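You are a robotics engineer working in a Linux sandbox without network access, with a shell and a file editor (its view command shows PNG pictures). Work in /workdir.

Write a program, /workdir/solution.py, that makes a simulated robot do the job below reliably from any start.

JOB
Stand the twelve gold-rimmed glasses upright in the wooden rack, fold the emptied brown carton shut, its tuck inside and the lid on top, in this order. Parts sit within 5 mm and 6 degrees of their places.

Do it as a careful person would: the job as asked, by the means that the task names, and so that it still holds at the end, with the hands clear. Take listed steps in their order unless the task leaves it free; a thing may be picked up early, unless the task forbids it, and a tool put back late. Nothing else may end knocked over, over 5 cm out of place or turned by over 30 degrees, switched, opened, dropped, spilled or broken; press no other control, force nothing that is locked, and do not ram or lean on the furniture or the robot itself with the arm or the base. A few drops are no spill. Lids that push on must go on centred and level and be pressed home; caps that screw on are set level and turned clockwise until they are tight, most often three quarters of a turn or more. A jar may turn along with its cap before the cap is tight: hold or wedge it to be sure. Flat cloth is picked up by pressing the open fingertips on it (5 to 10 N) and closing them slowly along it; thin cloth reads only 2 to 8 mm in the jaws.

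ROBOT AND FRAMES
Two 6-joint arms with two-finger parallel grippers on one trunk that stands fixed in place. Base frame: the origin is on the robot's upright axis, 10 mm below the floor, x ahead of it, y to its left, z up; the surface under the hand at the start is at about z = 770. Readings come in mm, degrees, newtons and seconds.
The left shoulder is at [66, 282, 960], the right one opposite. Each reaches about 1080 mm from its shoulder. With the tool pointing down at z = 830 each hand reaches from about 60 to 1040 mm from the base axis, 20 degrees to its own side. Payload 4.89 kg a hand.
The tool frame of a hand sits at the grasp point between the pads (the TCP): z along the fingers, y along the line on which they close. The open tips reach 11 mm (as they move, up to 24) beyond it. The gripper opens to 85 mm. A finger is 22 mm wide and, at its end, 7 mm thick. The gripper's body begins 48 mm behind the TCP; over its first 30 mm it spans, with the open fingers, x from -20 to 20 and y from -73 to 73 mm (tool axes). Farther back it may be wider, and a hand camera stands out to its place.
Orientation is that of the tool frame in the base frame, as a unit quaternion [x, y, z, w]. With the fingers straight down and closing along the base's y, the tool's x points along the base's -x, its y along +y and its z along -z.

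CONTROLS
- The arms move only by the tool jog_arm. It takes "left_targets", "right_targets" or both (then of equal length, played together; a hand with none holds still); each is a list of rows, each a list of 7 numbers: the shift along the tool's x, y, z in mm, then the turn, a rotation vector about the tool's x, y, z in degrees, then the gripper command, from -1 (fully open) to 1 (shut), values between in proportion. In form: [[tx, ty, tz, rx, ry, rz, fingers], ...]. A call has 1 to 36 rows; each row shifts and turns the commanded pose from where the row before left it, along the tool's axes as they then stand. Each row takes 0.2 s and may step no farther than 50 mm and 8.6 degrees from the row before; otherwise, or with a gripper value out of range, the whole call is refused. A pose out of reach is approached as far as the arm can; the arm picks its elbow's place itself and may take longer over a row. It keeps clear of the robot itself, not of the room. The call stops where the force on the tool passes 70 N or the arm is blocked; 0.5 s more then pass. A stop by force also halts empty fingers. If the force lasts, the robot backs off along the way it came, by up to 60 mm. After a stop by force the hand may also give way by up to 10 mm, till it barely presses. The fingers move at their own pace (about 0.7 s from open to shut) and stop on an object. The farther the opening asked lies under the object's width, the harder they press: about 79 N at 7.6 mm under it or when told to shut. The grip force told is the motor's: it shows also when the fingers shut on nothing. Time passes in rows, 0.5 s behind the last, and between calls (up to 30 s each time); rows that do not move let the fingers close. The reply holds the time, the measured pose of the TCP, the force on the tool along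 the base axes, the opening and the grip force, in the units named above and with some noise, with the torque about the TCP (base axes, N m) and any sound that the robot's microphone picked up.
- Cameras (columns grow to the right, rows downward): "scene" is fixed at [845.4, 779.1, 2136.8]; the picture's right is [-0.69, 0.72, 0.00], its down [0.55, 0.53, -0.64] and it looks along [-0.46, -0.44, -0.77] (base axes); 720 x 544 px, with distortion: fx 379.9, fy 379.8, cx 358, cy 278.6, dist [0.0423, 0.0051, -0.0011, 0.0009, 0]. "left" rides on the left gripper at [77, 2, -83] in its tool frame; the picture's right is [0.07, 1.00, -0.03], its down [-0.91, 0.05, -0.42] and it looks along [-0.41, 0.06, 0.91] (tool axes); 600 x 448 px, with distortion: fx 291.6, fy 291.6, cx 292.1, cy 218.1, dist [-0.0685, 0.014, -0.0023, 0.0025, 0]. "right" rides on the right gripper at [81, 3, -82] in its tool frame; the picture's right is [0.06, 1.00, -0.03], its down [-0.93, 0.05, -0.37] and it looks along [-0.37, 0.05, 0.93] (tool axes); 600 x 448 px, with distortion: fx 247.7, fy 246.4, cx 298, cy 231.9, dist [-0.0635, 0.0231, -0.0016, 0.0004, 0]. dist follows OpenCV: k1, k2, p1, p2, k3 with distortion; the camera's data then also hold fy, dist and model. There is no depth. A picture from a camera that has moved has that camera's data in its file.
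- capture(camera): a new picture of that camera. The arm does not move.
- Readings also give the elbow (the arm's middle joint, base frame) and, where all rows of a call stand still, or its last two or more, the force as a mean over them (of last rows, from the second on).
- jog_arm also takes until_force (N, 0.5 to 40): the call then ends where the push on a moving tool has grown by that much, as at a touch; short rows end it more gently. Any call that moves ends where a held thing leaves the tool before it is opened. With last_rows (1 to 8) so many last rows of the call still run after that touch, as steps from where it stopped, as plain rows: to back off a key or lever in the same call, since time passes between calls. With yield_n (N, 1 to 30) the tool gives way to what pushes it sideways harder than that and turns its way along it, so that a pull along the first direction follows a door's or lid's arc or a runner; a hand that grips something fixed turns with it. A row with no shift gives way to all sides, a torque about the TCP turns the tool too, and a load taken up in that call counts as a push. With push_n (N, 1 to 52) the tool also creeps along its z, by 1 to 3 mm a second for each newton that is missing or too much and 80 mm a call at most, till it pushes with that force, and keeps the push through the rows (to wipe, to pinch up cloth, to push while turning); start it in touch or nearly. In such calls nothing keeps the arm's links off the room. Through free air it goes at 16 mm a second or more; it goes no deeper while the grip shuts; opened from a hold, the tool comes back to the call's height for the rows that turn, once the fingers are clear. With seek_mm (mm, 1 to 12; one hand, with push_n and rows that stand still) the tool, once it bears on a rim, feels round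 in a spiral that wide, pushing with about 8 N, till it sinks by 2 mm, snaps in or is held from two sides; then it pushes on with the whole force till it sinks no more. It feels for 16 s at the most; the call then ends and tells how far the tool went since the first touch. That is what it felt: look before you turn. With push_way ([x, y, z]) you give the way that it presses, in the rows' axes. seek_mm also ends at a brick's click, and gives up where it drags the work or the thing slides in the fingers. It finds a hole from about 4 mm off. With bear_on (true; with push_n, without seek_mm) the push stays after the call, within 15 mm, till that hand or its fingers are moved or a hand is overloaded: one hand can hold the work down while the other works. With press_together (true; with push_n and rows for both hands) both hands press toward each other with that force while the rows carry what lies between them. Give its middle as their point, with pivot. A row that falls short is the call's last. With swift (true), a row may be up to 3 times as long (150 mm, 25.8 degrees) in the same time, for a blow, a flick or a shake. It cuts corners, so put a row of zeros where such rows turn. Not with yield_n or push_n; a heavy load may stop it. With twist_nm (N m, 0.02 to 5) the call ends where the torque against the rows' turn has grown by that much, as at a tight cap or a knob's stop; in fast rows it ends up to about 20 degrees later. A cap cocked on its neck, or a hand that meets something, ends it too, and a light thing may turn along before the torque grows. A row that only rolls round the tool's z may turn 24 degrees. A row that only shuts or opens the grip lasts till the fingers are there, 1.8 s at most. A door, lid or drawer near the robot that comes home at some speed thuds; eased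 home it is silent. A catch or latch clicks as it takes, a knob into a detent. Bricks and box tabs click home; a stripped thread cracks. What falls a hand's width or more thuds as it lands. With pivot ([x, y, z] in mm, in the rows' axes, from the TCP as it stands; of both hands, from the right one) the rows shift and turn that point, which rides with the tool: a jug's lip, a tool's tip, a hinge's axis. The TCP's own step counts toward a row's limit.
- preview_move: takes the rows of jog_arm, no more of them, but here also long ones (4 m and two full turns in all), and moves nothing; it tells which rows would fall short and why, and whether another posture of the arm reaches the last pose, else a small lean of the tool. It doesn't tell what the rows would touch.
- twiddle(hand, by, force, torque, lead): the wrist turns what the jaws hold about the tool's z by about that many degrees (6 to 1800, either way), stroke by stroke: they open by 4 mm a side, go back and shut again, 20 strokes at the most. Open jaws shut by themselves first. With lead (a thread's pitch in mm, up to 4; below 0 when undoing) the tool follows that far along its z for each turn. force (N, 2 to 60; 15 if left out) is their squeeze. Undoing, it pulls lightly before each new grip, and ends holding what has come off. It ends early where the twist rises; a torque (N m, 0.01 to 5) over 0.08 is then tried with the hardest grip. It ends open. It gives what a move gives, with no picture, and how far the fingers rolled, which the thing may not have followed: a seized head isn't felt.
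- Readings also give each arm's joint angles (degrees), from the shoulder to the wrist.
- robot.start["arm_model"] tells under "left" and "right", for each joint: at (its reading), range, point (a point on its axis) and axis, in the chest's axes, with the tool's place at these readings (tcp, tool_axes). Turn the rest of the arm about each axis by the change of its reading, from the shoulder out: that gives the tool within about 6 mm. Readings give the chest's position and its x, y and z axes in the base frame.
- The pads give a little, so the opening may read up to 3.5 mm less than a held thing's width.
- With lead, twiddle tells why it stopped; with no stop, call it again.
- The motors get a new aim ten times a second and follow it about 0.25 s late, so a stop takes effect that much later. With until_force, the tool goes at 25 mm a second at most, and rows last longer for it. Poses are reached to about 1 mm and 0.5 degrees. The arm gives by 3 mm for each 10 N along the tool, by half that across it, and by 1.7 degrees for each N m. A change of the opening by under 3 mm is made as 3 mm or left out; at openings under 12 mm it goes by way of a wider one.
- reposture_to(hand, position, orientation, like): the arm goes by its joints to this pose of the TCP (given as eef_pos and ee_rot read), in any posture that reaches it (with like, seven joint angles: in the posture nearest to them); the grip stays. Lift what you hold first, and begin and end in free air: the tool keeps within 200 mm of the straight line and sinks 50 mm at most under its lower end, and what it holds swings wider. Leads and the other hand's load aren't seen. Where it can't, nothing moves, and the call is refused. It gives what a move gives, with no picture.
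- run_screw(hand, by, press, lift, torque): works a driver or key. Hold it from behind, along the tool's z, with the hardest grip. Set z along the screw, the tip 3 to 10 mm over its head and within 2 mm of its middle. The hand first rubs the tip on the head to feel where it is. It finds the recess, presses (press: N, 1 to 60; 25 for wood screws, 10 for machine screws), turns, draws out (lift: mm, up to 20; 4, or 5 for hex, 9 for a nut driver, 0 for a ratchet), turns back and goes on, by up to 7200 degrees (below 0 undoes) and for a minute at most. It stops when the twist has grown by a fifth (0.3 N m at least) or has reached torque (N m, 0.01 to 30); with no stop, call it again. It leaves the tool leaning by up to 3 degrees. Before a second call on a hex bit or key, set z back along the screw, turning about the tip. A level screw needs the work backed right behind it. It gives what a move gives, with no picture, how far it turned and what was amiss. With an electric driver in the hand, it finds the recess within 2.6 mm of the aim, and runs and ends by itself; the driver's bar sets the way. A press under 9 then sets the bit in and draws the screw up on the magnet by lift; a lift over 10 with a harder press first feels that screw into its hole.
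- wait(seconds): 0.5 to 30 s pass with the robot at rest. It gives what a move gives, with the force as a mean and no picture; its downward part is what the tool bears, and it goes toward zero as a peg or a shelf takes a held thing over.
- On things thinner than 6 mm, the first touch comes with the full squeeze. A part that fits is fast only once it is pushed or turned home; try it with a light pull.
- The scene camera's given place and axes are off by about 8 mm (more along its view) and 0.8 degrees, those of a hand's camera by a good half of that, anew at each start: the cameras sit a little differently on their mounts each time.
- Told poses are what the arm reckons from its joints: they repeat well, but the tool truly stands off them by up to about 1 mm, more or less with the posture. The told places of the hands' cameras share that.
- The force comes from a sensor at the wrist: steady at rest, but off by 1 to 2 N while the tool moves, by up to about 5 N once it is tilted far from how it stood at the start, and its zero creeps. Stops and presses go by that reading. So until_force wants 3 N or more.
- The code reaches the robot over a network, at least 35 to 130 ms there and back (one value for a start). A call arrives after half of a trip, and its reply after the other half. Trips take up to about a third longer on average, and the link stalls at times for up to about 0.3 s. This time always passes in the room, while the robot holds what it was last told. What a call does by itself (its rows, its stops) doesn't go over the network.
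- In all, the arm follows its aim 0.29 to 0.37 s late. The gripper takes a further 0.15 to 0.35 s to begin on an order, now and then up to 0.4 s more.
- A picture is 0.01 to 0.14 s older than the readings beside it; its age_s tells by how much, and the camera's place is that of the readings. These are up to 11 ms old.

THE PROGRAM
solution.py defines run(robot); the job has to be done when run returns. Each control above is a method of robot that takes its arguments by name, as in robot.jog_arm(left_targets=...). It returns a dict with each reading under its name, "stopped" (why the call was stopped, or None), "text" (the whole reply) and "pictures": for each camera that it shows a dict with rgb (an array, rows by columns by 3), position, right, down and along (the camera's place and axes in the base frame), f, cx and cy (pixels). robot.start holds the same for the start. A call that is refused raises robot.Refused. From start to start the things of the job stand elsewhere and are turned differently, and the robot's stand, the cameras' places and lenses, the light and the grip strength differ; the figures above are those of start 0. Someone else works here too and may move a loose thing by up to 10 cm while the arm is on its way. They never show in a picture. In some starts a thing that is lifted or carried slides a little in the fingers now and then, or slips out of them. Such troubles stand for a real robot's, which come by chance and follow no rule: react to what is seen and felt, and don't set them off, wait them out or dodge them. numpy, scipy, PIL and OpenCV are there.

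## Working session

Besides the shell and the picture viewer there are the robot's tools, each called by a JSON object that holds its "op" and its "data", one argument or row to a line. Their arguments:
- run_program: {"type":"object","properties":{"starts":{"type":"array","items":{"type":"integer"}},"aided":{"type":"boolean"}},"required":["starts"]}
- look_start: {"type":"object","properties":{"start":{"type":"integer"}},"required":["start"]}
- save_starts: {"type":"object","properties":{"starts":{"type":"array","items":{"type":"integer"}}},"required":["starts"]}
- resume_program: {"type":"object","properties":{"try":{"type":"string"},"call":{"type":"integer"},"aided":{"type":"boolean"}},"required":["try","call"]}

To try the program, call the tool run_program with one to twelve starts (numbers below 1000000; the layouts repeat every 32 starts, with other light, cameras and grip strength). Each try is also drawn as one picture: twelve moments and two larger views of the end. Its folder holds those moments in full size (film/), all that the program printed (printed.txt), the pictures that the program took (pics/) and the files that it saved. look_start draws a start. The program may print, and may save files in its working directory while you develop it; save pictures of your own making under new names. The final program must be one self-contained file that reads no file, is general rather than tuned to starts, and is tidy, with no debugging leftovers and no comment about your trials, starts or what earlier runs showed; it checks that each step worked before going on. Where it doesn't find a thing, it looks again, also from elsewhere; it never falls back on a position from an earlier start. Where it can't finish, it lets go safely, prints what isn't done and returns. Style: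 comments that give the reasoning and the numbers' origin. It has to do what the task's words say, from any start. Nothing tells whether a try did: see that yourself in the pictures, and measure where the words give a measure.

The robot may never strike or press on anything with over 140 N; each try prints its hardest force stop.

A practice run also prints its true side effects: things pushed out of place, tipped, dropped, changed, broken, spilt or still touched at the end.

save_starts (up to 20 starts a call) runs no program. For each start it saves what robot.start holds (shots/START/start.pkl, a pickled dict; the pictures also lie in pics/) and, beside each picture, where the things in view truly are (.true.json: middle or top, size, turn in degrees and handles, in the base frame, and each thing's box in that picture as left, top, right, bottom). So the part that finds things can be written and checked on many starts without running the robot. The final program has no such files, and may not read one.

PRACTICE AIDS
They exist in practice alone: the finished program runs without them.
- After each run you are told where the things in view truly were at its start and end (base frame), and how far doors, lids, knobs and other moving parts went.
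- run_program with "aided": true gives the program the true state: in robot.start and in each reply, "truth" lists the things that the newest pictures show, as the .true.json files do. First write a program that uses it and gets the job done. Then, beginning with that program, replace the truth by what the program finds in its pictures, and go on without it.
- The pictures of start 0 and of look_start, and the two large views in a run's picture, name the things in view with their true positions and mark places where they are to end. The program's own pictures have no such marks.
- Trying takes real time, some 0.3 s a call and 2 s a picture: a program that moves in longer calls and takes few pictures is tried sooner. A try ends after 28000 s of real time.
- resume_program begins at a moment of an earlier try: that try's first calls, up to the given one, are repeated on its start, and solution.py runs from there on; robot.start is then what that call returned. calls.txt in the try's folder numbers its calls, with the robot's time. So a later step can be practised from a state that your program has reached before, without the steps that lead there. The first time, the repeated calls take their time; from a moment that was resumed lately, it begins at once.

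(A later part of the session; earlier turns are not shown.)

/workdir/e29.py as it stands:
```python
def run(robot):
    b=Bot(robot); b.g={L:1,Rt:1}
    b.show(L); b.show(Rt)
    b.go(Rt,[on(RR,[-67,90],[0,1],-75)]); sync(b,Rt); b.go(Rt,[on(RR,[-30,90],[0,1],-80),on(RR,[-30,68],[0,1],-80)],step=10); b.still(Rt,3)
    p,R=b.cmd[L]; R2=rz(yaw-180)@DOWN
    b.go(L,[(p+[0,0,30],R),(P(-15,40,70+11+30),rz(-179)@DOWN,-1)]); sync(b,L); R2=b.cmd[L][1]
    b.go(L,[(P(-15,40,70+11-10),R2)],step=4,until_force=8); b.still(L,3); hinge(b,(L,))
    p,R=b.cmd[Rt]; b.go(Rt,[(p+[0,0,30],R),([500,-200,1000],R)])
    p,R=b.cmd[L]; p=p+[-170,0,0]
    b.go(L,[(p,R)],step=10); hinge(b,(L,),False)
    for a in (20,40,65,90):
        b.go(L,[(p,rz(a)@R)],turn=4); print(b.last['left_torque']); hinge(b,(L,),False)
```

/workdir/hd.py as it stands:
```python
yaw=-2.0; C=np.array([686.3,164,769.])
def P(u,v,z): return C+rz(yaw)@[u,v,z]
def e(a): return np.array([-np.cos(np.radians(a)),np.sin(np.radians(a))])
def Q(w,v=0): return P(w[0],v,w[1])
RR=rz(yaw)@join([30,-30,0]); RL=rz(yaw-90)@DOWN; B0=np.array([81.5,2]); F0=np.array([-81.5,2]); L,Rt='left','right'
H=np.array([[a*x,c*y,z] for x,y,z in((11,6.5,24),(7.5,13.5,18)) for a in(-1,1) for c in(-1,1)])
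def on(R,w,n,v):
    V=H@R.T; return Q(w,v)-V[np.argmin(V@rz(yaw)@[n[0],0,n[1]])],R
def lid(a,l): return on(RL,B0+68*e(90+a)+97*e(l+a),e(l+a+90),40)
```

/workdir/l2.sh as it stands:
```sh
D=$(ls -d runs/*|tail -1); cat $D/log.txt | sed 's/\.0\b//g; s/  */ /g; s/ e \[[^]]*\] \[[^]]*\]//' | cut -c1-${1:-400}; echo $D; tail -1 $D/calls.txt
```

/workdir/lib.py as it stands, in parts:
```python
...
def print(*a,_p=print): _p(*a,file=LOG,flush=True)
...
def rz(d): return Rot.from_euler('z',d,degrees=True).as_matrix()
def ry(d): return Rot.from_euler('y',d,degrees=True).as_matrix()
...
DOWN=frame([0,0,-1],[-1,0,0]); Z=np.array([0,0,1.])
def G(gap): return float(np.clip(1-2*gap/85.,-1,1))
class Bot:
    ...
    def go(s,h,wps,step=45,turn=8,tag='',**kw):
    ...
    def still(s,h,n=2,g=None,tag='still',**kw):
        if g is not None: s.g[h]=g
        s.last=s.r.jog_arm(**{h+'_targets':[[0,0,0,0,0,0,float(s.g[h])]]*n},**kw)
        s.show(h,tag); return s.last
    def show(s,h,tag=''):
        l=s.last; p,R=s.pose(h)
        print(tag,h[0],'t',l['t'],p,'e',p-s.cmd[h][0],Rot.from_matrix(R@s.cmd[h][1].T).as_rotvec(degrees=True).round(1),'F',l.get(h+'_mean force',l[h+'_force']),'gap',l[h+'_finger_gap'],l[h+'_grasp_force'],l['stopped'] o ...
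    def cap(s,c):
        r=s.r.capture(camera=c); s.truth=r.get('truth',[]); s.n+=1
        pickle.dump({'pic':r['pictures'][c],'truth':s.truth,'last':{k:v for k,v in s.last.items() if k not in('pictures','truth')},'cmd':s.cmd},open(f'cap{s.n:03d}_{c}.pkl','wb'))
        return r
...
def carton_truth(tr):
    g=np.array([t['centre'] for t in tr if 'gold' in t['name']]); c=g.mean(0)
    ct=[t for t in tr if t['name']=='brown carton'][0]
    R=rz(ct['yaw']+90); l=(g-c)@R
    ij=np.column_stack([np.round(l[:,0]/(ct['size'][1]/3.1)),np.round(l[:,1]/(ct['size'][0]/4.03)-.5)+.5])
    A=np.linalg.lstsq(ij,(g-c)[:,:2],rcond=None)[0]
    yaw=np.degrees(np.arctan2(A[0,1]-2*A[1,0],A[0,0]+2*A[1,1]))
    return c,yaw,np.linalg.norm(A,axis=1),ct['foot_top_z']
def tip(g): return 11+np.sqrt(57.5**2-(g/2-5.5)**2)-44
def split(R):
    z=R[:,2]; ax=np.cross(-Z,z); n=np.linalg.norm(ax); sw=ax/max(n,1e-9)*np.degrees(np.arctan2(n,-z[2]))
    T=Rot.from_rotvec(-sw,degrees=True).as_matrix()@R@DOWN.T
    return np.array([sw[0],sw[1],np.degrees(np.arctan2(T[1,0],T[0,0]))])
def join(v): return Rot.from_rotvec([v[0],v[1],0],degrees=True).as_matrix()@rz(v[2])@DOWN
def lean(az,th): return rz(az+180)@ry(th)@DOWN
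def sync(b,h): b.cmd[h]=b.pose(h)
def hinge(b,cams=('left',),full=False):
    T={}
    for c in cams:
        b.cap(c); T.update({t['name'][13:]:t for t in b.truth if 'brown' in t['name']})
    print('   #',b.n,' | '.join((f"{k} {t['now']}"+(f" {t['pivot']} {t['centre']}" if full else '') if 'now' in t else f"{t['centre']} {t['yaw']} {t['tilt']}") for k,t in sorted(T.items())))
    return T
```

{"op": "resume_program", "data": {
  "try": "runs/031_start0",
  "call": 376,
  "aided": true
}}

```text
start 0: the program ran to its end; ended at 724 s after 18 calls; force stops 0; side effects: dozen carton flap is still touched; picture: runs/044_start0/film.png
truly, at the start (base frame, mm): wooden glass rack middle [694.0, -105.0, 778.0], turned -74.0 degrees; gold-rimmed shot glass middle [853.0, 236.0, 803.0], turned -93.0 degrees; gold-rimmed shot glass middle [850.0, 185.0, 803.0], turned -93.0 degrees; gold-rimmed shot glass middle [848.0, 134.0, 803.0], turned -93.0 degrees; gold-rimmed shot glass middle [845.0, 82.0, 803.0], turned -93.0 degrees; gold-rimmed shot glass middle [800.0, 239.0, 803.0], turned -93.0 degrees; gold-rimmed shot glass middle [798.0, 188.0, 803.0], turned -93.0 degrees; gold-rimmed shot glass middle [795.0, 136.0, 803.0], turned -93.0 degrees; gold-rimmed shot glass middle [792.0, 85.0, 803.0], turned -93.0 degrees; gold-rimmed shot glass middle [748.0, 242.0, 803.0], turned -93.0 degrees; gold-rimmed shot glass middle [745.0, 190.0, 803.0], turned -93.0 degrees; gold-rimmed shot glass middle [742.0, 139.0, 803.0], turned -93.0 degrees; gold-rimmed shot glass middle [739.0, 88.0, 803.0], turned -93.0 degrees; brown carton middle [796.0, 162.0, 802.0], turned -93.0 degrees; kitchen scale tare button middle [664.0, 374.0, 789.0], slid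 to -0.0 (shut 0.0, open 2.0); brown carton slotted tuck middle [604.0, 172.0, 782.0], turned to 40.0 degrees (shut 0.0, open 80.0)
truly, at the end (base frame, mm): wooden glass rack middle [694.0, -106.0, 778.0], turned -74.0 degrees; gold-rimmed shot glass middle [687.0, -76.0, 809.0], turned -94.0 degrees; gold-rimmed shot glass middle [719.0, -196.0, 809.0], turned 65.0 degrees; gold-rimmed shot glass middle [645.0, -153.0, 809.0], turned -94.0 degrees; gold-rimmed shot glass middle [659.0, -212.0, 809.0], turned 70.0 degrees; gold-rimmed shot glass middle [702.0, -136.0, 809.0], turned 63.0 degrees; gold-rimmed shot glass middle [625.0, -93.0, 809.0], turned -94.0 degrees; gold-rimmed shot glass middle [780.0, -178.0, 809.0], turned 64.0 degrees; gold-rimmed shot glass middle [726.0, 0.0, 809.0], turned -94.0 degrees; gold-rimmed shot glass middle [611.0, -34.0, 809.0], turned -94.0 degrees; gold-rimmed shot glass middle [763.0, -118.0, 809.0], turned 65.0 degrees; gold-rimmed shot glass middle [666.0, -17.0, 809.0], turned -94.0 degrees; gold-rimmed shot glass middle [745.0, -58.0, 809.0], turned 68.0 degrees; brown carton middle [562.0, 166.0, 802.0], turned -86.0 degrees; brown carton slotted tuck middle [489.0, 161.0, 852.0], turned to 0.4 degrees (shut 0.0, open 80.0); brown carton top flap middle [463.0, 160.0, 842.0], turned to 5.4 degrees (shut 0.0, open 100.0)
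truly, parts that move: kitchen scale tare button slides from 0 (shut) to 2 (open) mm: -0 at the start, -0 to -0 on the way, -0 at the end; brown carton slotted tuck turns from 0 (shut) to 80 (open) degrees: 40 at the start, 0.3 to 40 on the way, 0.4 at the end; brown carton lid turns from 0 (shut) to 100 (open) degrees: -0 at the start, -0 to -0 on the way, -0 at the end; brown carton top flap turns from 0 (shut) to 100 (open) degrees: -0 at the start, -0 to 5.4 on the way, 5.4 at the end; brown carton front wall turns from 0 (shut) to 90 (open) degrees: 4.6 at the start, 4.6 to 4.6 on the way, 4.6 at the end
```

```bash
cd /workdir && sh l2.sh 160
```

```text
 l t 695.1 [674.3 218.1 862.6] F [4, 2.3, 30.8] gap 0 68.9 
 r t 695.1 [464.2 114.2 935.2] F [0.2, -2.8, 0] gap 0 63.6 
go r t 696.7 [613.8 84.2 884.9] F [-0.9, -2.6, 0.5] gap 0 62.1 
go r t 698.9 [650.2 77.9 864.5] F [-0.8, -3.3, 3] gap 0 62.9 
still r t 700.3 [650. 77.8 864.4] F [-0.6, -3.03, 3.23] gap 0 63.4 
go l t 703.5 [669.1 204. 865.6] F [0.7, 0.9, -0.2] gap 85.1 0.1 
go l t 705.5 [671.9 204.9 850.6] F [0.8, 0.8, 1] gap 85.1 0.3 stopped in row 7 (left hand): the force on the tool changed by as much as was asked; the commanded
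still l t 706.9 [671.7 204.8 850.6] F [0.67, 0.7, 0.56] gap 85.1 0.2 
 # 1 [691, 168, 802] -87 0 | lid -0 | top flap -0
go r t 709.7 [ 499.5 -199.8 999. ] F [-1.2, -2.8, 0.3] gap 0 62.4 
go l t 713.9 [500.8 204.3 851. ] F [1, 0.8, -0.6] gap 85.1 0 
 # 2 [563, 168, 802] -88 0 | slotted tuck 0.3 | top flap -0
go l t 716.1 [500.8 204.2 851.1] F [0.7, 0.8, -0.5] gap 85.1 0.1 
[-0.16, 0.09, 0]
 # 3 [561, 169, 802] -87 0 | slotted tuck 0.3 | top flap -0
go l t 719.1 [500.6 204.3 851.1] F [1, 0.6, -0.3] gap 85.1 0.1 
[-0.11, 0.1, -0.03]
 # 4 [561, 169, 802] -87 0 | slotted tuck 0.3 | top flap -0
go l t 721.5 [500.3 204.4 851.2] F [0.9, 0.6, -0.2] gap 85.1 0.7 
[-0.11, 0.13, -0.02]
 # 5 [561, 168, 802] -87 0 | slotted tuck 0.3 | top flap 4.9
go l t 723.9 [500.3 204.3 851.5] F [0.9, 0.7, -0.8] gap 85.1 0.1 
[-0.13, 0.12, 0]
 # 6 [562, 166, 802] -86 0 | slotted tuck 0.4 | top flap 5.4
runs/044_start0
394 724.0 s capture
```

```bash
cd /workdir && sed -i 's/until_force=8); b.still(L,3);/until_force=5); sync(b,L); b.go(L,[(b.cmd[L][0]-5*Z,b.cmd[L][1])]); b.still(L,3);/' e29.py && cat lib.py hd.py e29.py > solution.py
```

```text
(no output)
```

{"op": "resume_program", "data": {
  "try": "runs/031_start0",
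  "call": 376,
  "aided": true
}}

```text
start 0: the program ran to its end; ended at 724 s after 19 calls; force stops 0; side effects: dozen carton lid is still touched; picture: runs/045_start0/film.png
truly, at the start (base frame, mm): wooden glass rack middle [694.0, -105.0, 778.0], turned -74.0 degrees; gold-rimmed shot glass middle [853.0, 236.0, 803.0], turned -93.0 degrees; gold-rimmed shot glass middle [850.0, 185.0, 803.0], turned -93.0 degrees; gold-rimmed shot glass middle [848.0, 134.0, 803.0], turned -93.0 degrees; gold-rimmed shot glass middle [845.0, 82.0, 803.0], turned -93.0 degrees; gold-rimmed shot glass middle [800.0, 239.0, 803.0], turned -93.0 degrees; gold-rimmed shot glass middle [798.0, 188.0, 803.0], turned -93.0 degrees; gold-rimmed shot glass middle [795.0, 136.0, 803.0], turned -93.0 degrees; gold-rimmed shot glass middle [792.0, 85.0, 803.0], turned -93.0 degrees; gold-rimmed shot glass middle [748.0, 242.0, 803.0], turned -93.0 degrees; gold-rimmed shot glass middle [745.0, 190.0, 803.0], turned -93.0 degrees; gold-rimmed shot glass middle [742.0, 139.0, 803.0], turned -93.0 degrees; gold-rimmed shot glass middle [739.0, 88.0, 803.0], turned -93.0 degrees; brown carton middle [796.0, 162.0, 802.0], turned -93.0 degrees; kitchen scale tare button middle [664.0, 374.0, 789.0], slid to -0.0 (shut 0.0, open 2.0); brown carton slotted tuck middle [604.0, 172.0, 782.0], turned to 40.0 degrees (shut 0.0, open 80.0)
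truly, at the end (base frame, mm): wooden glass rack middle [694.0, -106.0, 778.0], turned -74.0 degrees; gold-rimmed shot glass middle [687.0, -76.0, 809.0], turned -94.0 degrees; gold-rimmed shot glass middle [719.0, -196.0, 809.0], turned 65.0 degrees; gold-rimmed shot glass middle [645.0, -153.0, 809.0], turned -94.0 degrees; gold-rimmed shot glass middle [659.0, -212.0, 809.0], turned 70.0 degrees; gold-rimmed shot glass middle [702.0, -136.0, 809.0], turned 63.0 degrees; gold-rimmed shot glass middle [625.0, -93.0, 809.0], turned -94.0 degrees; gold-rimmed shot glass middle [780.0, -178.0, 809.0], turned 64.0 degrees; gold-rimmed shot glass middle [726.0, 0.0, 809.0], turned -94.0 degrees; gold-rimmed shot glass middle [611.0, -34.0, 809.0], turned -94.0 degrees; gold-rimmed shot glass middle [763.0, -118.0, 809.0], turned 65.0 degrees; gold-rimmed shot glass middle [666.0, -17.0, 809.0], turned -94.0 degrees; gold-rimmed shot glass middle [745.0, -58.0, 809.0], turned 68.0 degrees; brown carton middle [539.0, 221.0, 802.0], turned 0.0 degrees; brown carton lid middle [539.0, 240.0, 839.0], turned to -0.0 degrees (shut 0.0, open 100.0); brown carton top flap middle [540.0, 165.0, 837.0], turned to -0.0 degrees (shut 0.0, open 100.0)
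truly, parts that move: kitchen scale tare button slides from 0 (shut) to 2 (open) mm: -0 at the start, -0 to -0 on the way, -0 at the end; brown carton slotted tuck turns from 0 (shut) to 80 (open) degrees: 40 at the start, 40 to 40 on the way, 40 at the end; brown carton lid turns from 0 (shut) to 100 (open) degrees: -0 at the start, -0 to -0 on the way, -0 at the end; brown carton top flap turns from 0 (shut) to 100 (open) degrees: -0 at the start, -0 to -0 on the way, -0 at the end
```

```bash
cd /workdir && sh l2.sh 160 | tail -19
```

```text
still l t 707.8 [671.7 204.8 850.3] F [-1.78, 1.3, 10.01] gap 85.5 0.6 
 # 1 [691, 168, 802] -87 0 | lid -0 | top flap -0
go r t 710.6 [ 499.1 -199.7 999.3] F [0.1, -2.4, 0.3] gap 0 62.7 
go l t 714.8 [502.8 204.5 850.2] F [2.9, 1.1, 9] gap 85.5 1.4 
 # 2 [522, 168, 802] -87 0 | lid -0 | top flap -0
go l t 716.9 [502.4 204.2 850.2] F [1, 0.7, 8.8] gap 85.5 0.8 
[-0.09, 0.06, -0.25]
 # 3 [533, 176, 802] -68 0 | lid -0 | top flap -0
go l t 719.1 [501.7 204.1 850.2] F [0.1, 0.7, 9.3] gap 85.5 1.1 
[-0.06, 0.1, -0.23]
 # 4 [540, 187, 802] -49 0 | lid -0 | top flap -0
go l t 721.4 [502.1 204.5 850.2] F [0.8, 0.5, 9.2] gap 85.5 2.1 
[0, 0.07, -0.25]
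 # 5 [544, 204, 802] -24 0 | lid -0 | top flap -0
go l t 723.8 [501.8 203.8 850.2] F [1.1, 0.7, 8.7] gap 85.5 1.9 
[-0.03, 0.14, -0.24]
 # 6 [539, 221, 802] 0 0 | lid -0 | top flap -0
runs/045_start0
395 723.9 s capture
```

```bash
cd /workdir && cat > e30.py <<'E'
def run(robot):
    b=Bot(robot); b.g={L:-1,Rt:1}
    p,R=b.cmd[L]; p=p-3.3*Z; b.cmd[L]=(p,R); c=np.array([539,221,0.]); n=rz(16)@[0,1,0]; t=rz(16)@[1,0,0]
    def at(c2,dy): return np.array([*c2[:2],0])+rz(dy)@(p-c),rz(dy)@R
    E=np.array([666,253,0.])
    b.go(L,[at([540,215],16),at(E-25*n,16),at(E-4*n,16)],step=10,turn=4); hinge(b,(L,))
    K=np.array([694,-106,769.]); R=lean(106,25); g=48
    def T(d,z): return K+n*(-127.5-d)+Z*z-R@[-11,0,tip(g)]
    b.go(Rt,[(T(30,110),R,G(g))]); sync(b,Rt); b.cap(Rt)
    b.go(Rt,[(T(6,26),R)]); b.go(Rt,[(T(6,8),R)],step=3,until_force=5); sync(b,Rt)
    q=b.cmd[Rt][0]-6*Z; b.go(Rt,[(q,R)]); b.cap(Rt)
    d=rz(-10)@n; d/=d@n
    for s in (20,60,125):
        b.go(Rt,[(q+d*s,R)],step=8); b.cap(Rt); print([(t['centre'],t['yaw']) for t in b.truth if 'rack' in t['name']])
    for s in (135,140,143,146,149):
        b.go(Rt,[(q+d*s,R)],step=8); b.show(L)
        if np.dot(b.last['left_force'],n)>3: break
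    b.last=robot.jog_arm(**{h+'_targets':[[*(b.cmd[h][1].T@n*3),0,0,0,b.g[h]]]*4 for h in (L,Rt)}); b.show(L); b.show(Rt); hinge(b,(L,))
    for h in (Rt,L):
        sync(b,h); p,R=b.cmd[h]; b.go(h,[(p+10*Z,R)],step=3); b.go(h,[(p+120*Z,R)])
    hinge(b,(L,Rt)); robot.wait(seconds=10)
    b.go(Rt,[([450,-200,1000],R)]); b.go(L,[([450,400,1000],DOWN)])
    b.go(Rt,[(E-150*t-110*n+[0,0,769+90],lean(30,40))]); hinge(b,(Rt,))
    b.go(Rt,[([450,-200,1000],R)]); b.go(L,[(E-140*t+130*n+[0,0,769+80],rz(-120)@ry(0)@DOWN)]); hinge(b,(L,))
E
cat lib.py hd.py e30.py > solution.py
```

```text
(no output)
```

{"op": "resume_program", "data": {
  "try": "runs/045_start0",
  "call": 395,
  "aided": true
}}

```text
start 0: the program crashed; ended at 776 s after 31 calls; force stops 0; side effects: none; picture: runs/046_start0/film.png
truly, at the start (base frame, mm): wooden glass rack middle [694.0, -105.0, 778.0], turned -74.0 degrees; gold-rimmed shot glass middle [853.0, 236.0, 803.0], turned -93.0 degrees; gold-rimmed shot glass middle [850.0, 185.0, 803.0], turned -93.0 degrees; gold-rimmed shot glass middle [848.0, 134.0, 803.0], turned -93.0 degrees; gold-rimmed shot glass middle [845.0, 82.0, 803.0], turned -93.0 degrees; gold-rimmed shot glass middle [800.0, 239.0, 803.0], turned -93.0 degrees; gold-rimmed shot glass middle [798.0, 188.0, 803.0], turned -93.0 degrees; gold-rimmed shot glass middle [795.0, 136.0, 803.0], turned -93.0 degrees; gold-rimmed shot glass middle [792.0, 85.0, 803.0], turned -93.0 degrees; gold-rimmed shot glass middle [748.0, 242.0, 803.0], turned -93.0 degrees; gold-rimmed shot glass middle [745.0, 190.0, 803.0], turned -93.0 degrees; gold-rimmed shot glass middle [742.0, 139.0, 803.0], turned -93.0 degrees; gold-rimmed shot glass middle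 [739.0, 88.0, 803.0], turned -93.0 degrees; brown carton middle [796.0, 162.0, 802.0], turned -93.0 degrees; kitchen scale tare button middle [664.0, 374.0, 789.0], slid to -0.0 (shut 0.0, open 2.0); brown carton slotted tuck middle [604.0, 172.0, 782.0], turned to 40.0 degrees (shut 0.0, open 80.0)
truly, at the end (base frame, mm): wooden glass rack middle [674.0, 51.0, 778.0], turned -74.0 degrees; gold-rimmed shot glass middle [667.0, 80.0, 809.0], turned -94.0 degrees; gold-rimmed shot glass middle [698.0, -39.0, 809.0], turned 65.0 degrees; gold-rimmed shot glass middle [625.0, 3.0, 809.0], turned -94.0 degrees; gold-rimmed shot glass middle [639.0, -56.0, 809.0], turned 70.0 degrees; gold-rimmed shot glass middle [682.0, 20.0, 809.0], turned 63.0 degrees; gold-rimmed shot glass middle [605.0, 64.0, 809.0], turned -94.0 degrees; gold-rimmed shot glass middle [759.0, -22.0, 809.0], turned 64.0 degrees; gold-rimmed shot glass middle [706.0, 157.0, 809.0], turned -94.0 degrees; gold-rimmed shot glass middle [591.0, 122.0, 809.0], turned -94.0 degrees; gold-rimmed shot glass middle [743.0, 38.0, 809.0], turned 65.0 degrees; gold-rimmed shot glass middle [646.0, 140.0, 809.0], turned -94.0 degrees; gold-rimmed shot glass middle [725.0, 98.0, 809.0], turned 68.0 degrees; brown carton middle [664.0, 267.0, 802.0], turned 16.0 degrees; brown carton front wall middle [687.0, 188.0, 804.0], turned to 0.0 degrees (shut 0.0, open 90.0); brown carton top flap middle [679.0, 214.0, 841.0], turned to 8.1 degrees (shut 0.0, open 100.0)
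truly, parts that move: kitchen scale tare button slides from 0 (shut) to 2 (open) mm: -0 at the start, -0 to -0 on the way, -0 at the end; brown carton slotted tuck turns from 0 (shut) to 80 (open) degrees: 40 at the start, 40 to 40 on the way, 40 at the end; brown carton lid turns from 0 (shut) to 100 (open) degrees: -0 at the start, -0 to 3.7 on the way, 3.7 at the end; brown carton top flap turns from 0 (shut) to 100 (open) degrees: -0 at the start, -0 to 8.1 on the way, 8.1 at the end; brown carton back wall turns from 0 (shut) to 90 (open) degrees: 0 at the start, 0 to 0 on the way, 0 at the end; brown carton front wall turns from 0 (shut) to 90 (open) degrees: 0 at the start, 0 to 0 on the way, 0 at the end
Traceback (most recent call last):
  File "solution.py", line 134, in run
    b.go(Rt,[(E-150*t-110*n+[0,0,769+90],lean(30,40))]); hinge(b,(Rt,))
    ~~~~^^^^^^^^^^^^^^^^^^^^^^^^^^^^^^^^^^^^^^^^^^^^^^^
  File "solution.py", line 57, in go
    if 'out of reach' in s.last['text']: s.show(h,'REACH'); raise Exception('reach')
                                                            ^^^^^^^^^^^^^^^^^^^^^^^^
Exception: reach
```

```bash
cd /workdir && sh l2.sh 130
```

```text
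go l t 729.1 [636.3 222.9 850.1] F [1.3, -1.8, 8.1] gap 85.5 1.4 
 # 1 [668, 250, 802] 17 0 | lid -0 | top flap -0
go r t 732.5 [ 736.9 -256.6 904.1] F [-0.3, -2.2, 0.2] gap 47.9 0.1 
go r t 733.8 [ 731. -233.2 818.9] F [0.5, -2.3, 0.2] gap 47.9 0 
go r t 735.7 [ 730.9 -234. 807.8] F [0.8, -3.4, 0.5] gap 47.9 0.1 stopped in row 6 (right hand): the force on the tool changed by 
go r t 736.7 [ 731.3 -233.9 807.6] F [-1.5, -2.9, 12.9] gap 48.3 2.7 
go r t 738.2 [ 731.2 -219.1 807.8] F [2.1, -14.9, 12.8] gap 48.3 3.5 
[([693, -91, 778], -74)]
go r t 740.4 [ 726.8 -178. 807.9] F [0.7, -12.6, 11.5] gap 48.3 2.8 
[([688, -51, 778], -74)]
go r t 743.1 [ 719.3 -108.7 808.3] F [0.6, -6.1, 14.8] gap 48.3 2.9 
[([680, 17, 778], -74)]
go r t 744.5 [718. -98.9 808.2] F [0, -5.2, 13.7] gap 48.3 2.4 
 l t 744.5 [635.7 223.7 850.5] F [0.6, 0.5, 0.1] gap 85.1 0.1 
go r t 745.5 [718.7 -98.2 808.3] F [0.8, -15.1, 13.8] gap 48.3 4.6 
 l t 745.5 [635.8 223.4 850.5] F [1, 0.3, 0.1] gap 85.1 0.2 
go r t 746.5 [717.3 -90.5 808.6] F [1, -4.7, 14.6] gap 48.3 2.4 
 l t 746.5 [635.8 223.7 850.5] F [0.8, 0.4, -0.4] gap 85.1 0.4 
go r t 747.5 [717.3 -90.5 808.5] F [1.6, -10.4, 14.2] gap 48.3 2.5 
 l t 747.5 [635.8 223.5 850.5] F [0.6, 0.5, -0.1] gap 85.1 0.1 
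go r t 748.5 [717.9 -89.6 808.5] F [2.9, -15.7, 14.2] gap 48.3 4.1 
 l t 748.5 [635.8 223.4 850.5] F [0.9, 0.5, 0.1] gap 85.1 0.3 
 l t 750.1 [632.9 235.3 850.6] F [1, 1, 1.7] gap 85.1 0.4 
 r t 750.1 [714.1 -73.8 808.8] F [1.1, -5.8, 15.9] gap 48.3 3.9 
 # 7 [664, 267, 802] 16 0 | lid -0 | top flap 0.4
go r t 751.8 [711.9 -72.3 811.2] F [0.7, -2.7, -0.1] gap 47.9 0.1 
go r t 753.2 [712.2 -72.1 921.2] F [0.8, -1.6, -0.1] gap 47.9 0 
go l t 755.8 [632.1 234.6 860.6] F [0.6, 1, -0.6] gap 85.1 0.1 
go l t 757.2 [632. 235.5 970.5] F [1.1, 0.8, -0.7] gap 85.1 0.1 
 # 9 [664, 267, 802] 16 0 | lid 3.7 | top flap 8.1
go r t 770.3 [ 448.6 -198. 994.4] F [-0.1, -1.4, -0.2] gap 47.9 0 
go l t 773.1 [449. 399.2 999.2] F [0.7, 0.6, -0.9] gap 85.1 0 
REACH r t 775.9 [539.7 71.9 868.8] F [-0.4, -2.6, 0] gap 47.9 0.1 {'right hand out of reach, approached as far as the arm can': 'r
runs/046_start0
426 775.9 s jog_arm
```

```bash
cd /workdir && for i in 17 18 19 20 21 22 23 24 25 26; do echo "== e$i"; cat e$i.py | cut -c1-220; done
```

```text
== e17
def run(robot):
    global yaw,C
    b=Bot(robot)
    c,yaw,pitch,(z0,z1)=carton_truth(robot.start['truth']); sc=pitch[1]/51.3; C=np.r_[c[:2],z0]
    def lid(a,l): return on(RL,sc*(B0+68*e(90+a)+97*e(l+a)),e(l+a+90),0)
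    b.go(Rt,[([420,-350,1000],rz(-90)@DOWN)])
    p=lid(40,80)[0]
    b.go(L,[(np.r_[p[:2],z0+260],RL,1),(p,RL)]); sync(b,L); hinge(b,(L,),True)
    def F(): b.still(L,5)
    F()
    for l in (45,30,15,0):
        b.go(L,[lid(40,x) for x in np.linspace(80,l,int((80-l)/4))]); F(); hinge(b,(L,))
        b.go(L,[lid(40,x) for x in np.linspace(l,80,int((80-l)/3))]); F(); hinge(b,(L,))
    b.go(L,[lid(40,x) for x in np.linspace(80,0,16)])
    for a in (30,20,10,0):
        b.go(L,[lid(x,0) for x in np.linspace(45,a,int((45-a)/3))]); F(); hinge(b,(L,))
        b.go(L,[lid(x,0) for x in np.linspace(a,45,int((45-a)/2))]); F(); hinge(b,(L,))
    robot.wait(seconds=30); hinge(b,(L,))
== e18
yaw=1.4; C=np.array([674,155.4,760.]); sc=0.98
def lid(a,l): return on(RL,sc*(B0+68*e(90+a)+97*e(l+a)),e(l+a+90),0)
def run(robot):
    b=Bot(robot); b.g={L:1,Rt:-1}
    for a in (30,20,15):
        b.go(L,[lid(x,0) for x in np.linspace(45,a,int((45-a)/3))]); hinge(b,(L,))
        b.go(L,[lid(x,0) for x in np.linspace(a,45,int((45-a)/2))]); hinge(b,(L,))
    b.go(L,[lid(x,0) for x in np.linspace(45,0,15)]); hinge(b,(L,))
    for a in (2,5,10,15,20,30,45,60):
        b.go(L,[lid(a,0)],step=2); print('to',a); hinge(b,(L,))
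== e19
yaw=1.4; C=np.array([674,155.4,760.]); sc=0.98
def lid(a,l): return on(RL,sc*(B0+68*e(90+a)+97*e(l+a)),e(l+a+90),0)
def run(robot):
    b=Bot(robot); b.g={L:1,Rt:-1}
    arc=[lid(x,0) for x in np.linspace(0,60,30)]+[lid(60,x) for x in np.linspace(3,66,22)]
    def shut(): b.go(L,arc[::-2]+arc[:1])
    def rel(tag): b.go(L,arc); robot.wait(seconds=3); print(tag); hinge(b,(L,))
    b.go(L,arc[30:]); robot.wait(seconds=3); hinge(b,(L,))
    shut(); rel('plain')
    shut()
    for k in range(4): robot.wait(seconds=30)
    rel('held')
    shut(); b.still(L,12,push_n=40); b.still(L,10,push_n=40); sync(b,L); rel('pressed')
    shut(); b.go(L,[on(RL,[74*sc,71*sc],[0,1],0)],step=8); b.still(L,12,push_n=20)
    sync(b,L); p=b.cmd[L][0]; b.go(L,[(p+[0,80,0],RL),(p+[0,-80,0],RL),(p,RL)],step=10,push_n=6); sync(b,L)
    b.go(L,[on(RL,[74*sc,72*sc],[0,1],0),lid(1,0)],step=8); rel('stroked')
    shut(); b.still(L,5,push_n=8); sync(b,L); p=b.cmd[L][0]
    b.go(L,[(p+[-60,0,260],RL)],step=140,swift=True); print('swift'); hinge(b,(L,))
== e20
def run(robot):
    b=Bot(robot); b.g={L:1,Rt:1}
    b.still(L,5,push_n=8); sync(b,L); p,R=b.cmd[L]
    b.go(L,[(p+[0,0,140],R)],step=150,swift=True); print('swift'); hinge(b,(L,Rt),True)
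== e21
yaw=2.; C=np.array([687.5,168,769.])
def run(robot):
    b=Bot(robot); b.g={L:1,Rt:1}
    b.still(L,8,push_n=48,bear_on=True)
    W=lambda d:[float(x) for x in RR.T@rz(yaw)@unit(d)]
    b.go(Rt,[on(RR,[-100,90],[0,1],-85)]); sync(b,Rt)
    b.go(Rt,[on(RR,[-78,74],[0,1],-85)],step=10); b.still(Rt,8,push_n=8,push_way=W([0,0,-1])); hinge(b,(Rt,),True)
    d=rz(yaw)@[0,170,0]
    p=b.cmd[Rt][0]; b.go(Rt,[(p+d,RR),(p,RR)],step=10,push_n=8,push_way=W([0,0,-1])); hinge(b,(Rt,),True)
    b.go(Rt,[(p+[-10,0,20],RR),(p+[-50,0,10],RR)],step=10); sync(b,Rt)
    def low(u):
        p=on(RR,[u,0],[-1,0],-85)[0]; p[2]=on(RR,[u,1.5],[0,1],-85)[0][2]; return p,RR
    b.go(Rt,[low(-125),low(-88)],step=10); b.still(Rt,10,push_n=8,push_way=W([1,0,0])); hinge(b,(Rt,),True)
    p=b.cmd[Rt][0]; b.go(Rt,[(p+d,RR),(p,RR)],step=10,push_n=7,push_way=W([1,0,0])); hinge(b,(Rt,),True)
    b.go(Rt,[(p+[-40,0,5],RR),(p+[-120,0,140],RR)],step=15)
    p=b.cmd[L][0]; b.go(L,[(p+25*Z,RL)],step=2);  b.go(L,[(p+120*Z,RL)],step=8); robot.wait(seconds=5); hinge(b,(L,Rt),True)
== e22
def run(robot):
    global yaw,C
    b=Bot(robot)
    c,yaw,pitch,(z0,z1)=carton_truth(robot.start['truth']); sc=pitch[1]/51.3; C=np.r_[c[:2],z0]
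    def lid(a,l): return on(RL,sc*(B0+68*e(90+a)+97*e(l+a)),e(l+a+90),50)
    def H():
        b.cap(L); T={t['name'][13:]:t.get('now') for t in b.truth if 'brown' in t['name']}; return T.get('back wall'),T.get('lid')
    st=[40,80]
    def to(a,l):
        n=int(max(abs(a-st[0]),abs(l-st[1]))/3)+2
        b.go(L,[lid(x,y) for x,y in np.linspace(st,[a,l],n)[1:]]); st[:]=a,l
    b.go(Rt,[([420,-350,1000],rz(-90)@DOWN)])
    p=lid(40,80)[0]
    b.go(L,[(np.r_[p[:2],z0+260],RL,1),(p,RL)]); sync(b,L)
    for l in (48,43,38,33,28,45,20,10,0):
        to(40,l); robot.wait(seconds=3); h=H(); to(40,70); robot.wait(seconds=2); print('##',l,h,H())
    to(40,0)
    for a in (25,20,15,10,25,0):
        to(a,0); robot.wait(seconds=3); h=H(); to(42,0); to(42,20); robot.wait(seconds=2); print('##',a,h,H()); to(42,0)
== e23
yaw=2.; C=np.array([688.5,168,769.])
def run(robot):
    b=Bot(robot); b.g={L:1,Rt:1}
    W=lambda d:[float(x) for x in RR.T@rz(yaw)@unit(d)]
    b.go(Rt,[on(RR,[-100,90],[0,1],-85)]); sync(b,Rt)
    for v in (-90,-60,-30,0,30,60,90):
        b.go(Rt,[on(RR,[-76,78],[0,1],v),on(RR,[-76,70],[0,1],v)],step=10); p=b.cmd[Rt][0]
        b.still(Rt,20,push_n=40,push_way=W([0,0,-1]))
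        if v in(0,90): hinge(b,(Rt,),True)
        sync(b,Rt); b.go(Rt,[(p+25*Z,RR)],step=8); sync(b,Rt)
    b.go(Rt,[(p+[-120,-150,100],RR)],step=15)
    p=b.cmd[L][0]; b.go(L,[(p+25*Z,RL)],step=2);  b.go(L,[(p+120*Z,RL)],step=8); robot.wait(seconds=5); hinge(b,(L,Rt),True)
== e24
def run(robot):
    global yaw,C
    b=Bot(robot)
    c,yaw,pitch,(z0,z1)=carton_truth(robot.start['truth']); sc=pitch[1]/51.3; C=np.r_[c[:2],z0]
    RL=rz(yaw-90)@DOWN
    b.go(Rt,[([420,-350,1000],rz(-90)@DOWN)])
    b.go(L,[on(RL,[-235,100],[-1,0],20)+(1,)]); sync(b,L)
    def tk(u):
        p=Q([u-7,24+8],25); return p,RL
    b.go(L,[tk(-230)]); b.go(L,[tk(-204)],step=3); hinge(b,(L,)); b.go(L,[tk(-230)],step=3); robot.wait(seconds=2); hinge(b,(L,))
    def pin(a,l,r=112): return Q(sc*(B0+68*e(90+a)+r*e(l+a)),50),rz(yaw)@ry(l+a-90)@rz(-90)@DOWN
    b.go(L,[(Q([-200,260],50),RL),pin(40,60,190)+(G(40),)]); sync(b,L)
    b.go(L,[pin(40,60),pin(40,60)+(1,)],step=20); hinge(b,(L,))
    for l0,l1 in ((60,25),):
        b.go(L,[pin(40,l) for l in np.linspace(l0,l1,12)]); b.still(L,5); hinge(b,(L,))
        b.go(L,[pin(40,l1)+(G(40),),pin(40,l1,180)],step=10); robot.wait(seconds=3); hinge(b,(L,))
== e25
def run(robot):
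    global yaw,C
    b=Bot(robot)
    c,yaw,pitch,(z0,z1)=carton_truth(robot.start['truth']); sc=pitch[1]/51.3; C=np.r_[c[:2],z0]
    RL=rz(yaw-90)@DOWN
    b.go(Rt,[([420,-350,1000],rz(-90)@DOWN)])
    def pin(a,l,r=112): return Q(sc*(B0+68*e(90+a)+r*e(l+a)),0),rz(yaw)@ry(l+a-90)@rz(-90)@DOWN
    def lid(a,l): return on(RL,sc*(B0+68*e(90+a)+97*e(l+a)),e(l+a+90),50)
    b.go(L,[pin(40,60,190)+(G(40),)]); sync(b,L)
    b.go(L,[pin(40,60),pin(40,60)+(1,)],step=20)
    b.go(L,[pin(40,l) for l in np.linspace(60,23,12)])
    f=lambda a:pin(a,35-a*.3)
    b.go(L,[f(a) for a in np.linspace(40,1,12)]); b.still(L,8); hinge(b,(L,))
    for k in range(8):
        b.go(L,[f(a) for a in np.linspace(1,88,20)]); b.still(L,5)
        if k==0: hinge(b,(L,))
        b.go(L,[f(a) for a in np.linspace(88,1,20)]); b.still(L,8)
    hinge(b,(L,))
    b.go(L,[pin(a,35-a*.8) for a in np.linspace(1,30,10)]); hinge(b,(L,))
    b.go(L,[pin(30,11)+(G(14),),pin(30,11,180)],step=10); robot.wait(seconds=3); hinge(b,(L,))
    b.go(L,[(Q([0,230],50),RL,1),(Q([170,230],50),RL),lid(50,50)]); sync(b,L)
    b.go(L,[lid(50,l) for l in np.linspace(50,0,12)]+[lid(a,0) for a in np.linspace(50,0,16)]); robot.wait(seconds=3); hinge(b,(L,))
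    b.go(L,[lid(a,0) for a in np.linspace(0,50,22)]); robot.wait(seconds=3); hinge(b,(L,))
    b.go(L,[lid(a,0) for a in np.linspace(50,0,16)])
    for k in range(30): robot.wait(seconds=30)
    hinge(b,(L,))
    b.go(L,[lid(a,0) for a in np.linspace(0,50,22)]); robot.wait(seconds=3); hinge(b,(L,))
== e26
yaw=17.8; C=np.array([705.6,232.3,767.]); sc=.995
def run(robot):
    b=Bot(robot); b.g[L]=1
    RL=rz(yaw-90)@DOWN
    def pin(a,l,r=112): return Q(sc*(B0+68*e(90+a)+r*e(l+a)),0),rz(yaw)@ry(l+a-90)@rz(-90)@DOWN
    def lid(a,l): return on(RL,sc*(B0+68*e(90+a)+97*e(l+a)),e(l+a+90),50)
    b.go(L,[pin(1,35)+(G(14),),pin(1,35,180)],step=10); robot.wait(seconds=3); hinge(b,(L,))
    b.go(L,[(Q([0,230],50),RL,1),(Q([170,230],50),RL),lid(50,50)]); sync(b,L); hinge(b,(L,))
    b.go(L,[lid(50,l) for l in np.linspace(50,0,12)]+[lid(a,0) for a in np.linspace(50,0,16)]); robot.wait(seconds=3); hinge(b,(L,))
    b.go(L,[lid(a,0) for a in np.linspace(0,50,22)]); robot.wait(seconds=3); hinge(b,(L,))
```

```bash
cd /workdir && for i in 15 16; do echo "== e$i"; cat e$i.py | cut -c1-220; done; grep -h "#" runs/0[23]*/log.txt | grep -E " -[0-9]+\.[1-9]| -[1-9]\.0 " | grep -E "(lid|flap|wall|tuck) -[0-9]*\.?[1-9]" | cut -c1-200 | head -20; grep -l "lid(.*-[0-9]" runs/*/solution.py
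```

```text
== e15
def run(robot):
    b=Bot(robot); b.g={L:1,Rt:1}
    b.still(Rt,8,push_n=35,push_way=[float(x) for x in RR.T@-Z],bear_on=True)
    R=rz(yaw)@DOWN; way=[float(x) for x in R.T@rz(yaw)@[-1,0,0]]
    b.go(L,[lid(x,0) for x in np.linspace(10,40,10)]+[on(R,[150,140],[1,0],20)],step=25); sync(b,L); hinge(b,(L,),True)
    for z,f in ((55,5),(55,22),(8,22)):
        b.go(L,[on(R,[150,z],[1,0],0)],step=20)
        b.go(L,[on(R,[125,z],[1,0],0),on(R,[84,z],[1,0],0)],step=6); b.still(L,4); b.still(L,10,push_n=f,push_way=way); hinge(b,(L,),True)
        sync(b,L); b.go(L,[on(R,[135,z],[1,0],0)],step=4); sync(b,L); b.still(L,4); b.go(L,[on(R,[190,80],[1,0],0)],step=20); hinge(b,(L,),True)
== e16
yaw=0; C=np.array([683.3,167,769.])
def run(robot):
    b=Bot(robot); b.g={L:1,Rt:1}
    R=rz(yaw)@DOWN
    b.go(L,[on(R,[190,120],[1,0],0),on(RL,[-20,120],[0,1],40)]); sync(b,L)
    b.go(L,[on(RL,[-20,73],[0,1],40)],step=15); b.still(L,10,push_n=30,bear_on=True)
    p=b.cmd[Rt][0]
    b.go(Rt,[(p+[-5,0,15],RR),on(RR,[-110,75],[-1,0],-20),on(RR,[-110,52],[-1,0],-20)],step=8); sync(b,Rt); hinge(b,(Rt,),True)
    b.go(Rt,[on(RR,[-86,52],[-1,0],-20)],step=6); b.still(Rt,3)
    b.still(Rt,14,push_n=14,push_way=[float(x) for x in RR.T@rz(yaw)@[1,0,0]]); hinge(b,(Rt,),True)
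    sync(b,Rt); b.go(Rt,[on(RR,[-110,52],[-1,0],-20),on(RR,[-200,152],[-1,0],-50)],step=8)
    sync(b,L); p=b.cmd[L][0]
    b.go(L,[(p+20*Z,RL)],step=2); b.still(L,4); hinge(b,(L,Rt),True)
    b.go(L,[(p+120*Z,RL)],step=8); b.still(L,4); hinge(b,(L,Rt),True)
    robot.wait(seconds=20); hinge(b,(L,Rt),True)
   # 1 [689.0, 165.0, 802.0] -91.0 0 | slotted tuck -0.7 [567.0, 168.0, 883.0] [576.0, 168.0, 886.0] | top flap 85.3 [583.0, 168.0, 832.0] [575.0, 168.0, 858.0]
```

```bash
cd /workdir && cat > e31.py <<'E'
def run(robot):
    global yaw,C
    b=Bot(robot)
    c,yaw,pitch,(z0,z1)=carton_truth(robot.start['truth']); sc=pitch[1]/51.3; C=np.r_[c[:2],z0]; print(sc)
    def pin(a,l,r=112): return Q(sc*(B0+68*e(90+a)+r*e(l+a)),0),rz(yaw)@ry(l+a-90)@rz(-90)@DOWN
    b.go(Rt,[([420,-350,1000],rz(-90)@DOWN)])
    b.go(L,[pin(40,60,190)+(G(40),)]); sync(b,L)
    b.go(L,[pin(40,60),pin(40,60)+(1,)],step=20)
    b.go(L,[pin(a,l) for a,l in np.linspace([40,60],[80,0],16)]); b.still(L,3); hinge(b,(L,))
    for l in (-5,-10,-20,-30):
        b.go(L,[pin(80,l+5),pin(80,l)],step=5); b.still(L,3); print(b.last['left_torque']); hinge(b,(L,))
    b.go(L,[pin(80,0)],step=5)
    b.go(L,[pin(a,0) for a in np.linspace(80,60,5)]); b.go(L,[pin(60,0)+(G(14),),pin(60,0,180)],step=10); robot.wait(seconds=3); hinge(b,(L,))
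E
cat lib.py hd.py e31.py > solution.py
```

```text
(no output)
```

{"op": "run_program", "data": {
  "starts": [9],
  "aided": true
}}

```text
start 9: the program ran to its end; ended at 37 s after 23 calls; force stops 0; side effects: none; picture: runs/047_start9/film.png
truly, at the start (base frame, mm): wooden glass rack middle [593.0, -119.0, 769.0], turned -89.0 degrees; gold-rimmed shot glass middle [724.0, 232.0, 793.0], turned -89.0 degrees; gold-rimmed shot glass middle [725.0, 182.0, 793.0], turned -89.0 degrees; gold-rimmed shot glass middle [726.0, 131.0, 793.0], turned -89.0 degrees; gold-rimmed shot glass middle [728.0, 81.0, 793.0], turned -89.0 degrees; gold-rimmed shot glass middle [672.0, 231.0, 793.0], turned -89.0 degrees; gold-rimmed shot glass middle [673.0, 180.0, 793.0], turned -89.0 degrees; gold-rimmed shot glass middle [675.0, 130.0, 793.0], turned -89.0 degrees; gold-rimmed shot glass middle [676.0, 80.0, 793.0], turned -89.0 degrees; gold-rimmed shot glass middle [620.0, 229.0, 793.0], turned -89.0 degrees; gold-rimmed shot glass middle [622.0, 179.0, 793.0], turned -89.0 degrees; gold-rimmed shot glass middle [623.0, 129.0, 793.0], turned -89.0 degrees; gold-rimmed shot glass middle [624.0, 79.0, 793.0], turned -89.0 degrees; brown carton middle [674.0, 155.0, 792.0], turned -89.0 degrees; kitchen scale tare button middle [505.0, 349.0, 780.0], slid to -0.0 (shut 0.0, open 2.0); kitchen scale middle [562.0, 434.0, 769.0], turned -67.0 degrees
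truly, at the end (base frame, mm): wooden glass rack middle [593.0, -119.0, 769.0], turned -89.0 degrees; gold-rimmed shot glass middle [725.0, 232.0, 793.0], turned -88.0 degrees; gold-rimmed shot glass middle [727.0, 181.0, 793.0], turned -88.0 degrees; gold-rimmed shot glass middle [728.0, 131.0, 793.0], turned -88.0 degrees; gold-rimmed shot glass middle [729.0, 81.0, 793.0], turned -88.0 degrees; gold-rimmed shot glass middle [674.0, 230.0, 793.0], turned -88.0 degrees; gold-rimmed shot glass middle [675.0, 180.0, 793.0], turned -88.0 degrees; gold-rimmed shot glass middle [676.0, 130.0, 793.0], turned -88.0 degrees; gold-rimmed shot glass middle [678.0, 79.0, 793.0], turned -88.0 degrees; gold-rimmed shot glass middle [622.0, 229.0, 793.0], turned -88.0 degrees; gold-rimmed shot glass middle [623.0, 178.0, 793.0], turned -88.0 degrees; gold-rimmed shot glass middle [624.0, 128.0, 793.0], turned -88.0 degrees; gold-rimmed shot glass middle [626.0, 78.0, 793.0], turned -88.0 degrees; brown carton middle [676.0, 155.0, 792.0], turned -88.0 degrees; brown carton back wall middle [788.0, 158.0, 768.0], turned to 79.9 degrees (shut 0.0, open 90.0); brown carton lid middle [881.0, 160.0, 768.0], turned to 106.1 degrees (shut 0.0, open 100.0)
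truly, parts that move: kitchen scale tare button slides from 0 (shut) to 2 (open) mm: -0 at the start, -0 to -0 on the way, -0 at the end; brown carton lid turns from 0 (shut) to 100 (open) degrees: 60 at the start, -0 to 106.1 on the way, 106.1 at the end; brown carton back wall turns from 0 (shut) to 90 (open) degrees: 40.1 at the start, 39.9 to 79.9 on the way, 79.9 at the end
```

```bash
cd /workdir && sh l2.sh 160
```

```text
0.9795521523967058
go r t 3.2 [ 419.7 -349.6 999.5] F [0.4, 0.2, 0.1] gap 85.2 0 
go l t 6.6 [828.6 159. 996.5] F [-0.6, 0, 0.6] gap 40 0.1 
go l t 9.6 [814.7 158.8 920.4] F [0.2, 0.3, 0.5] gap 2 48 
go l t 13.5 [799.7 158. 882.4] F [1.4, -0.4, 0.4] gap 2 48.3 
still l t 14.8 [799.6 158. 882.3] F [1.4, -0.3, 0.25] gap 2 47.7 
 # 1 [674, 155, 792] -88 0 | back wall 79 | lid 1.1
go l t 16.2 [790.4 158.1 884.2] F [2, -0.3, 8.2] gap 2 48.7 {'heard': 'thud'}
still l t 17.5 [790.3 158. 884.2] F [1.84, -0.21, 8] gap 2 48.1 
[0.18, 0.19, -0.01]
 # 2 [674, 155, 792] -88 0 | back wall 75.6 | lid -0
go l t 18.9 [780.9 157.3 886.4] F [0.7, 2.3, 18.9] gap 2 48.2 
still l t 20.2 [780.8 157.1 886.4] F [0.72, 2.25, 18.61] gap 2 48.7 
[-0.03, 0.58, -0.05]
 # 3 [674, 155, 792] -89 0 | back wall 71.3 | lid -0
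go l t 21.8 [761.8 156.7 889. ] F [-5.8, 1.6, 38.3] gap 2.4 48.5 
still l t 23.1 [762. 156.5 889.1] F [-5.56, 1.55, 37.88] gap 2.4 48.7 
[0.1, 1.21, -0.03]
 # 4 [674, 154, 792] -89 0 | back wall 62.2 | lid -0
go l t 24.7 [745. 155.6 879.4] F [-7.7, 0.3, 41] gap 2 48.7 
still l t 26 [745.3 155.5 879.4] F [-7.27, -0.25, 40.88] gap 2 48.2 
[0.16, 0.66, -0.03]
 # 5 [676, 154, 792] -89 0 | back wall 50.8 | lid -0
go l t 29.2 [798.8 158.3 881.2] F [-1, 0.3, 0.1] gap 2 48.6 
go l t 30.9 [755.7 156.6 891.4] F [2.4, 0.5, 0.2] gap 2 47.5 
go l t 33.7 [722.6 156.1 947.8] F [1.1, -0.2, -0.4] gap 14 0.1 {'heard': 'thud'}
 # 6 [676, 155, 792] -88 0 | back wall 79.9 | lid 106.1
runs/047_start9
23 37.3 s capture
```

```bash
cd /workdir && cat > e32.py <<'E'
yaw=-1.4; C=np.array([796.5,147,769.])
def run(robot):
    global C
    b=Bot(robot)
    R0=rz(yaw)@join([20,-50,0]); RR=rz(yaw)@join([30,-30,0]); RL=rz(yaw-90)@DOWN
    b.go(Rt,[([560,-100,980],rz(-80)@DOWN),([380,-100,950],R0,1)])
    def pinch(a,t): return Q(F0+119*e(a)+31*e(a+t+90),77),rz(yaw)@ry(a+t)@rz(-90)@DOWN
    p,R=pinch(0,0)
    b.go(L,[(p+60*Z,R,G(40))]); sync(b,L)
    b.go(L,[(p,R),(p,R,1)],step=15)
    C+=[-170,30,0]
    b.go(L,[pinch(3,0)],step=12); b.still(L,3)
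    b.go(L,[pinch(x,x*42/35) for x in np.linspace(4,35,18)]); hinge(b,(L,),True)
    def sup(a,r,R): return on(R,F0+r*e(a),e(a-90),-45)
    p=sup(30,95,R0)[0]
    b.go(Rt,[(p+[-60,0,50],R0),(p+[-50,0,0],R0)]); sync(b,Rt)
    b.go(Rt,[sup(30,95,R0)],step=8); hinge(b,(Rt,),True)
    p,R=b.cmd[L]; b.go(L,[(p,R,G(14)),(p-30*R[:,2],R),(p-30*R[:,2]+60*Z,R),(P(53,51.3,65+24+30),RL,1)]); sync(b,L); hinge(b,(L,Rt))
    b.go(L,[(P(53,51.3,65+24+2),RL)]); b.still(L,5,push_n=8,bear_on=True)
    b.go(Rt,[sup(a,95-(a-30)*.45,join(split(R0)+(split(RR)-split(R0))*(a-30)/40)) for a in np.linspace(30,70,12)]); hinge(b,(L,Rt))
    b.go(Rt,[on(RR,F0+79*e(x),[-1,0],-45) for x in np.linspace(70,89,6)]); hinge(b,(L,Rt),True); print('MID')
    b.go(Rt,[on(RR,F0+79*e(x),[-1,0],-45) for x in np.linspace(89,110,8)]); hinge(b,(L,Rt))
    b.go(Rt,[on(RR,[-50,76],[0,1],-45),on(RR,[-50,70],[0,1],-45),on(RR,[-67,69.5],[0,1],-45)],step=4); b.still(Rt,6,push_n=25,push_way=[float(x) for x in RR.T@-Z],bear_on=True); hinge(b,(L,Rt))
    b.go(L,[(b.cmd[L][0]+130*Z+[30,0,0],RL)]); sync(b,L)
    def lid(a,l): return on(RL,B0+68*e(90+a)+97*e(l+a),e(l+a+90),40)
    p=lid(49,75)[0]
    b.go(L,[(np.r_[p[:2],769+225],RL),(p,RL)])
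    b.go(L,[lid(49,l) for l in np.linspace(75,0,14)]+[lid(a,0) for a in np.linspace(49,2,16)])
    b.still(L,6,push_n=25,bear_on=True); hinge(b,(L,Rt),True)
    p=b.cmd[Rt][0]; b.go(Rt,[(p+30*Z,RR),(p+[-100,-50,60],RR)],step=10); robot.wait(seconds=3)
    sync(b,L); p=b.cmd[L][0]; b.go(L,[(p+25*Z,RL)],step=2);  b.go(L,[(p+120*Z,RL)],step=8); robot.wait(seconds=3); hinge(b,(L,Rt),True)
E
cat lib.py hd.py e32.py > solution.py
```

```text
(no output)
```

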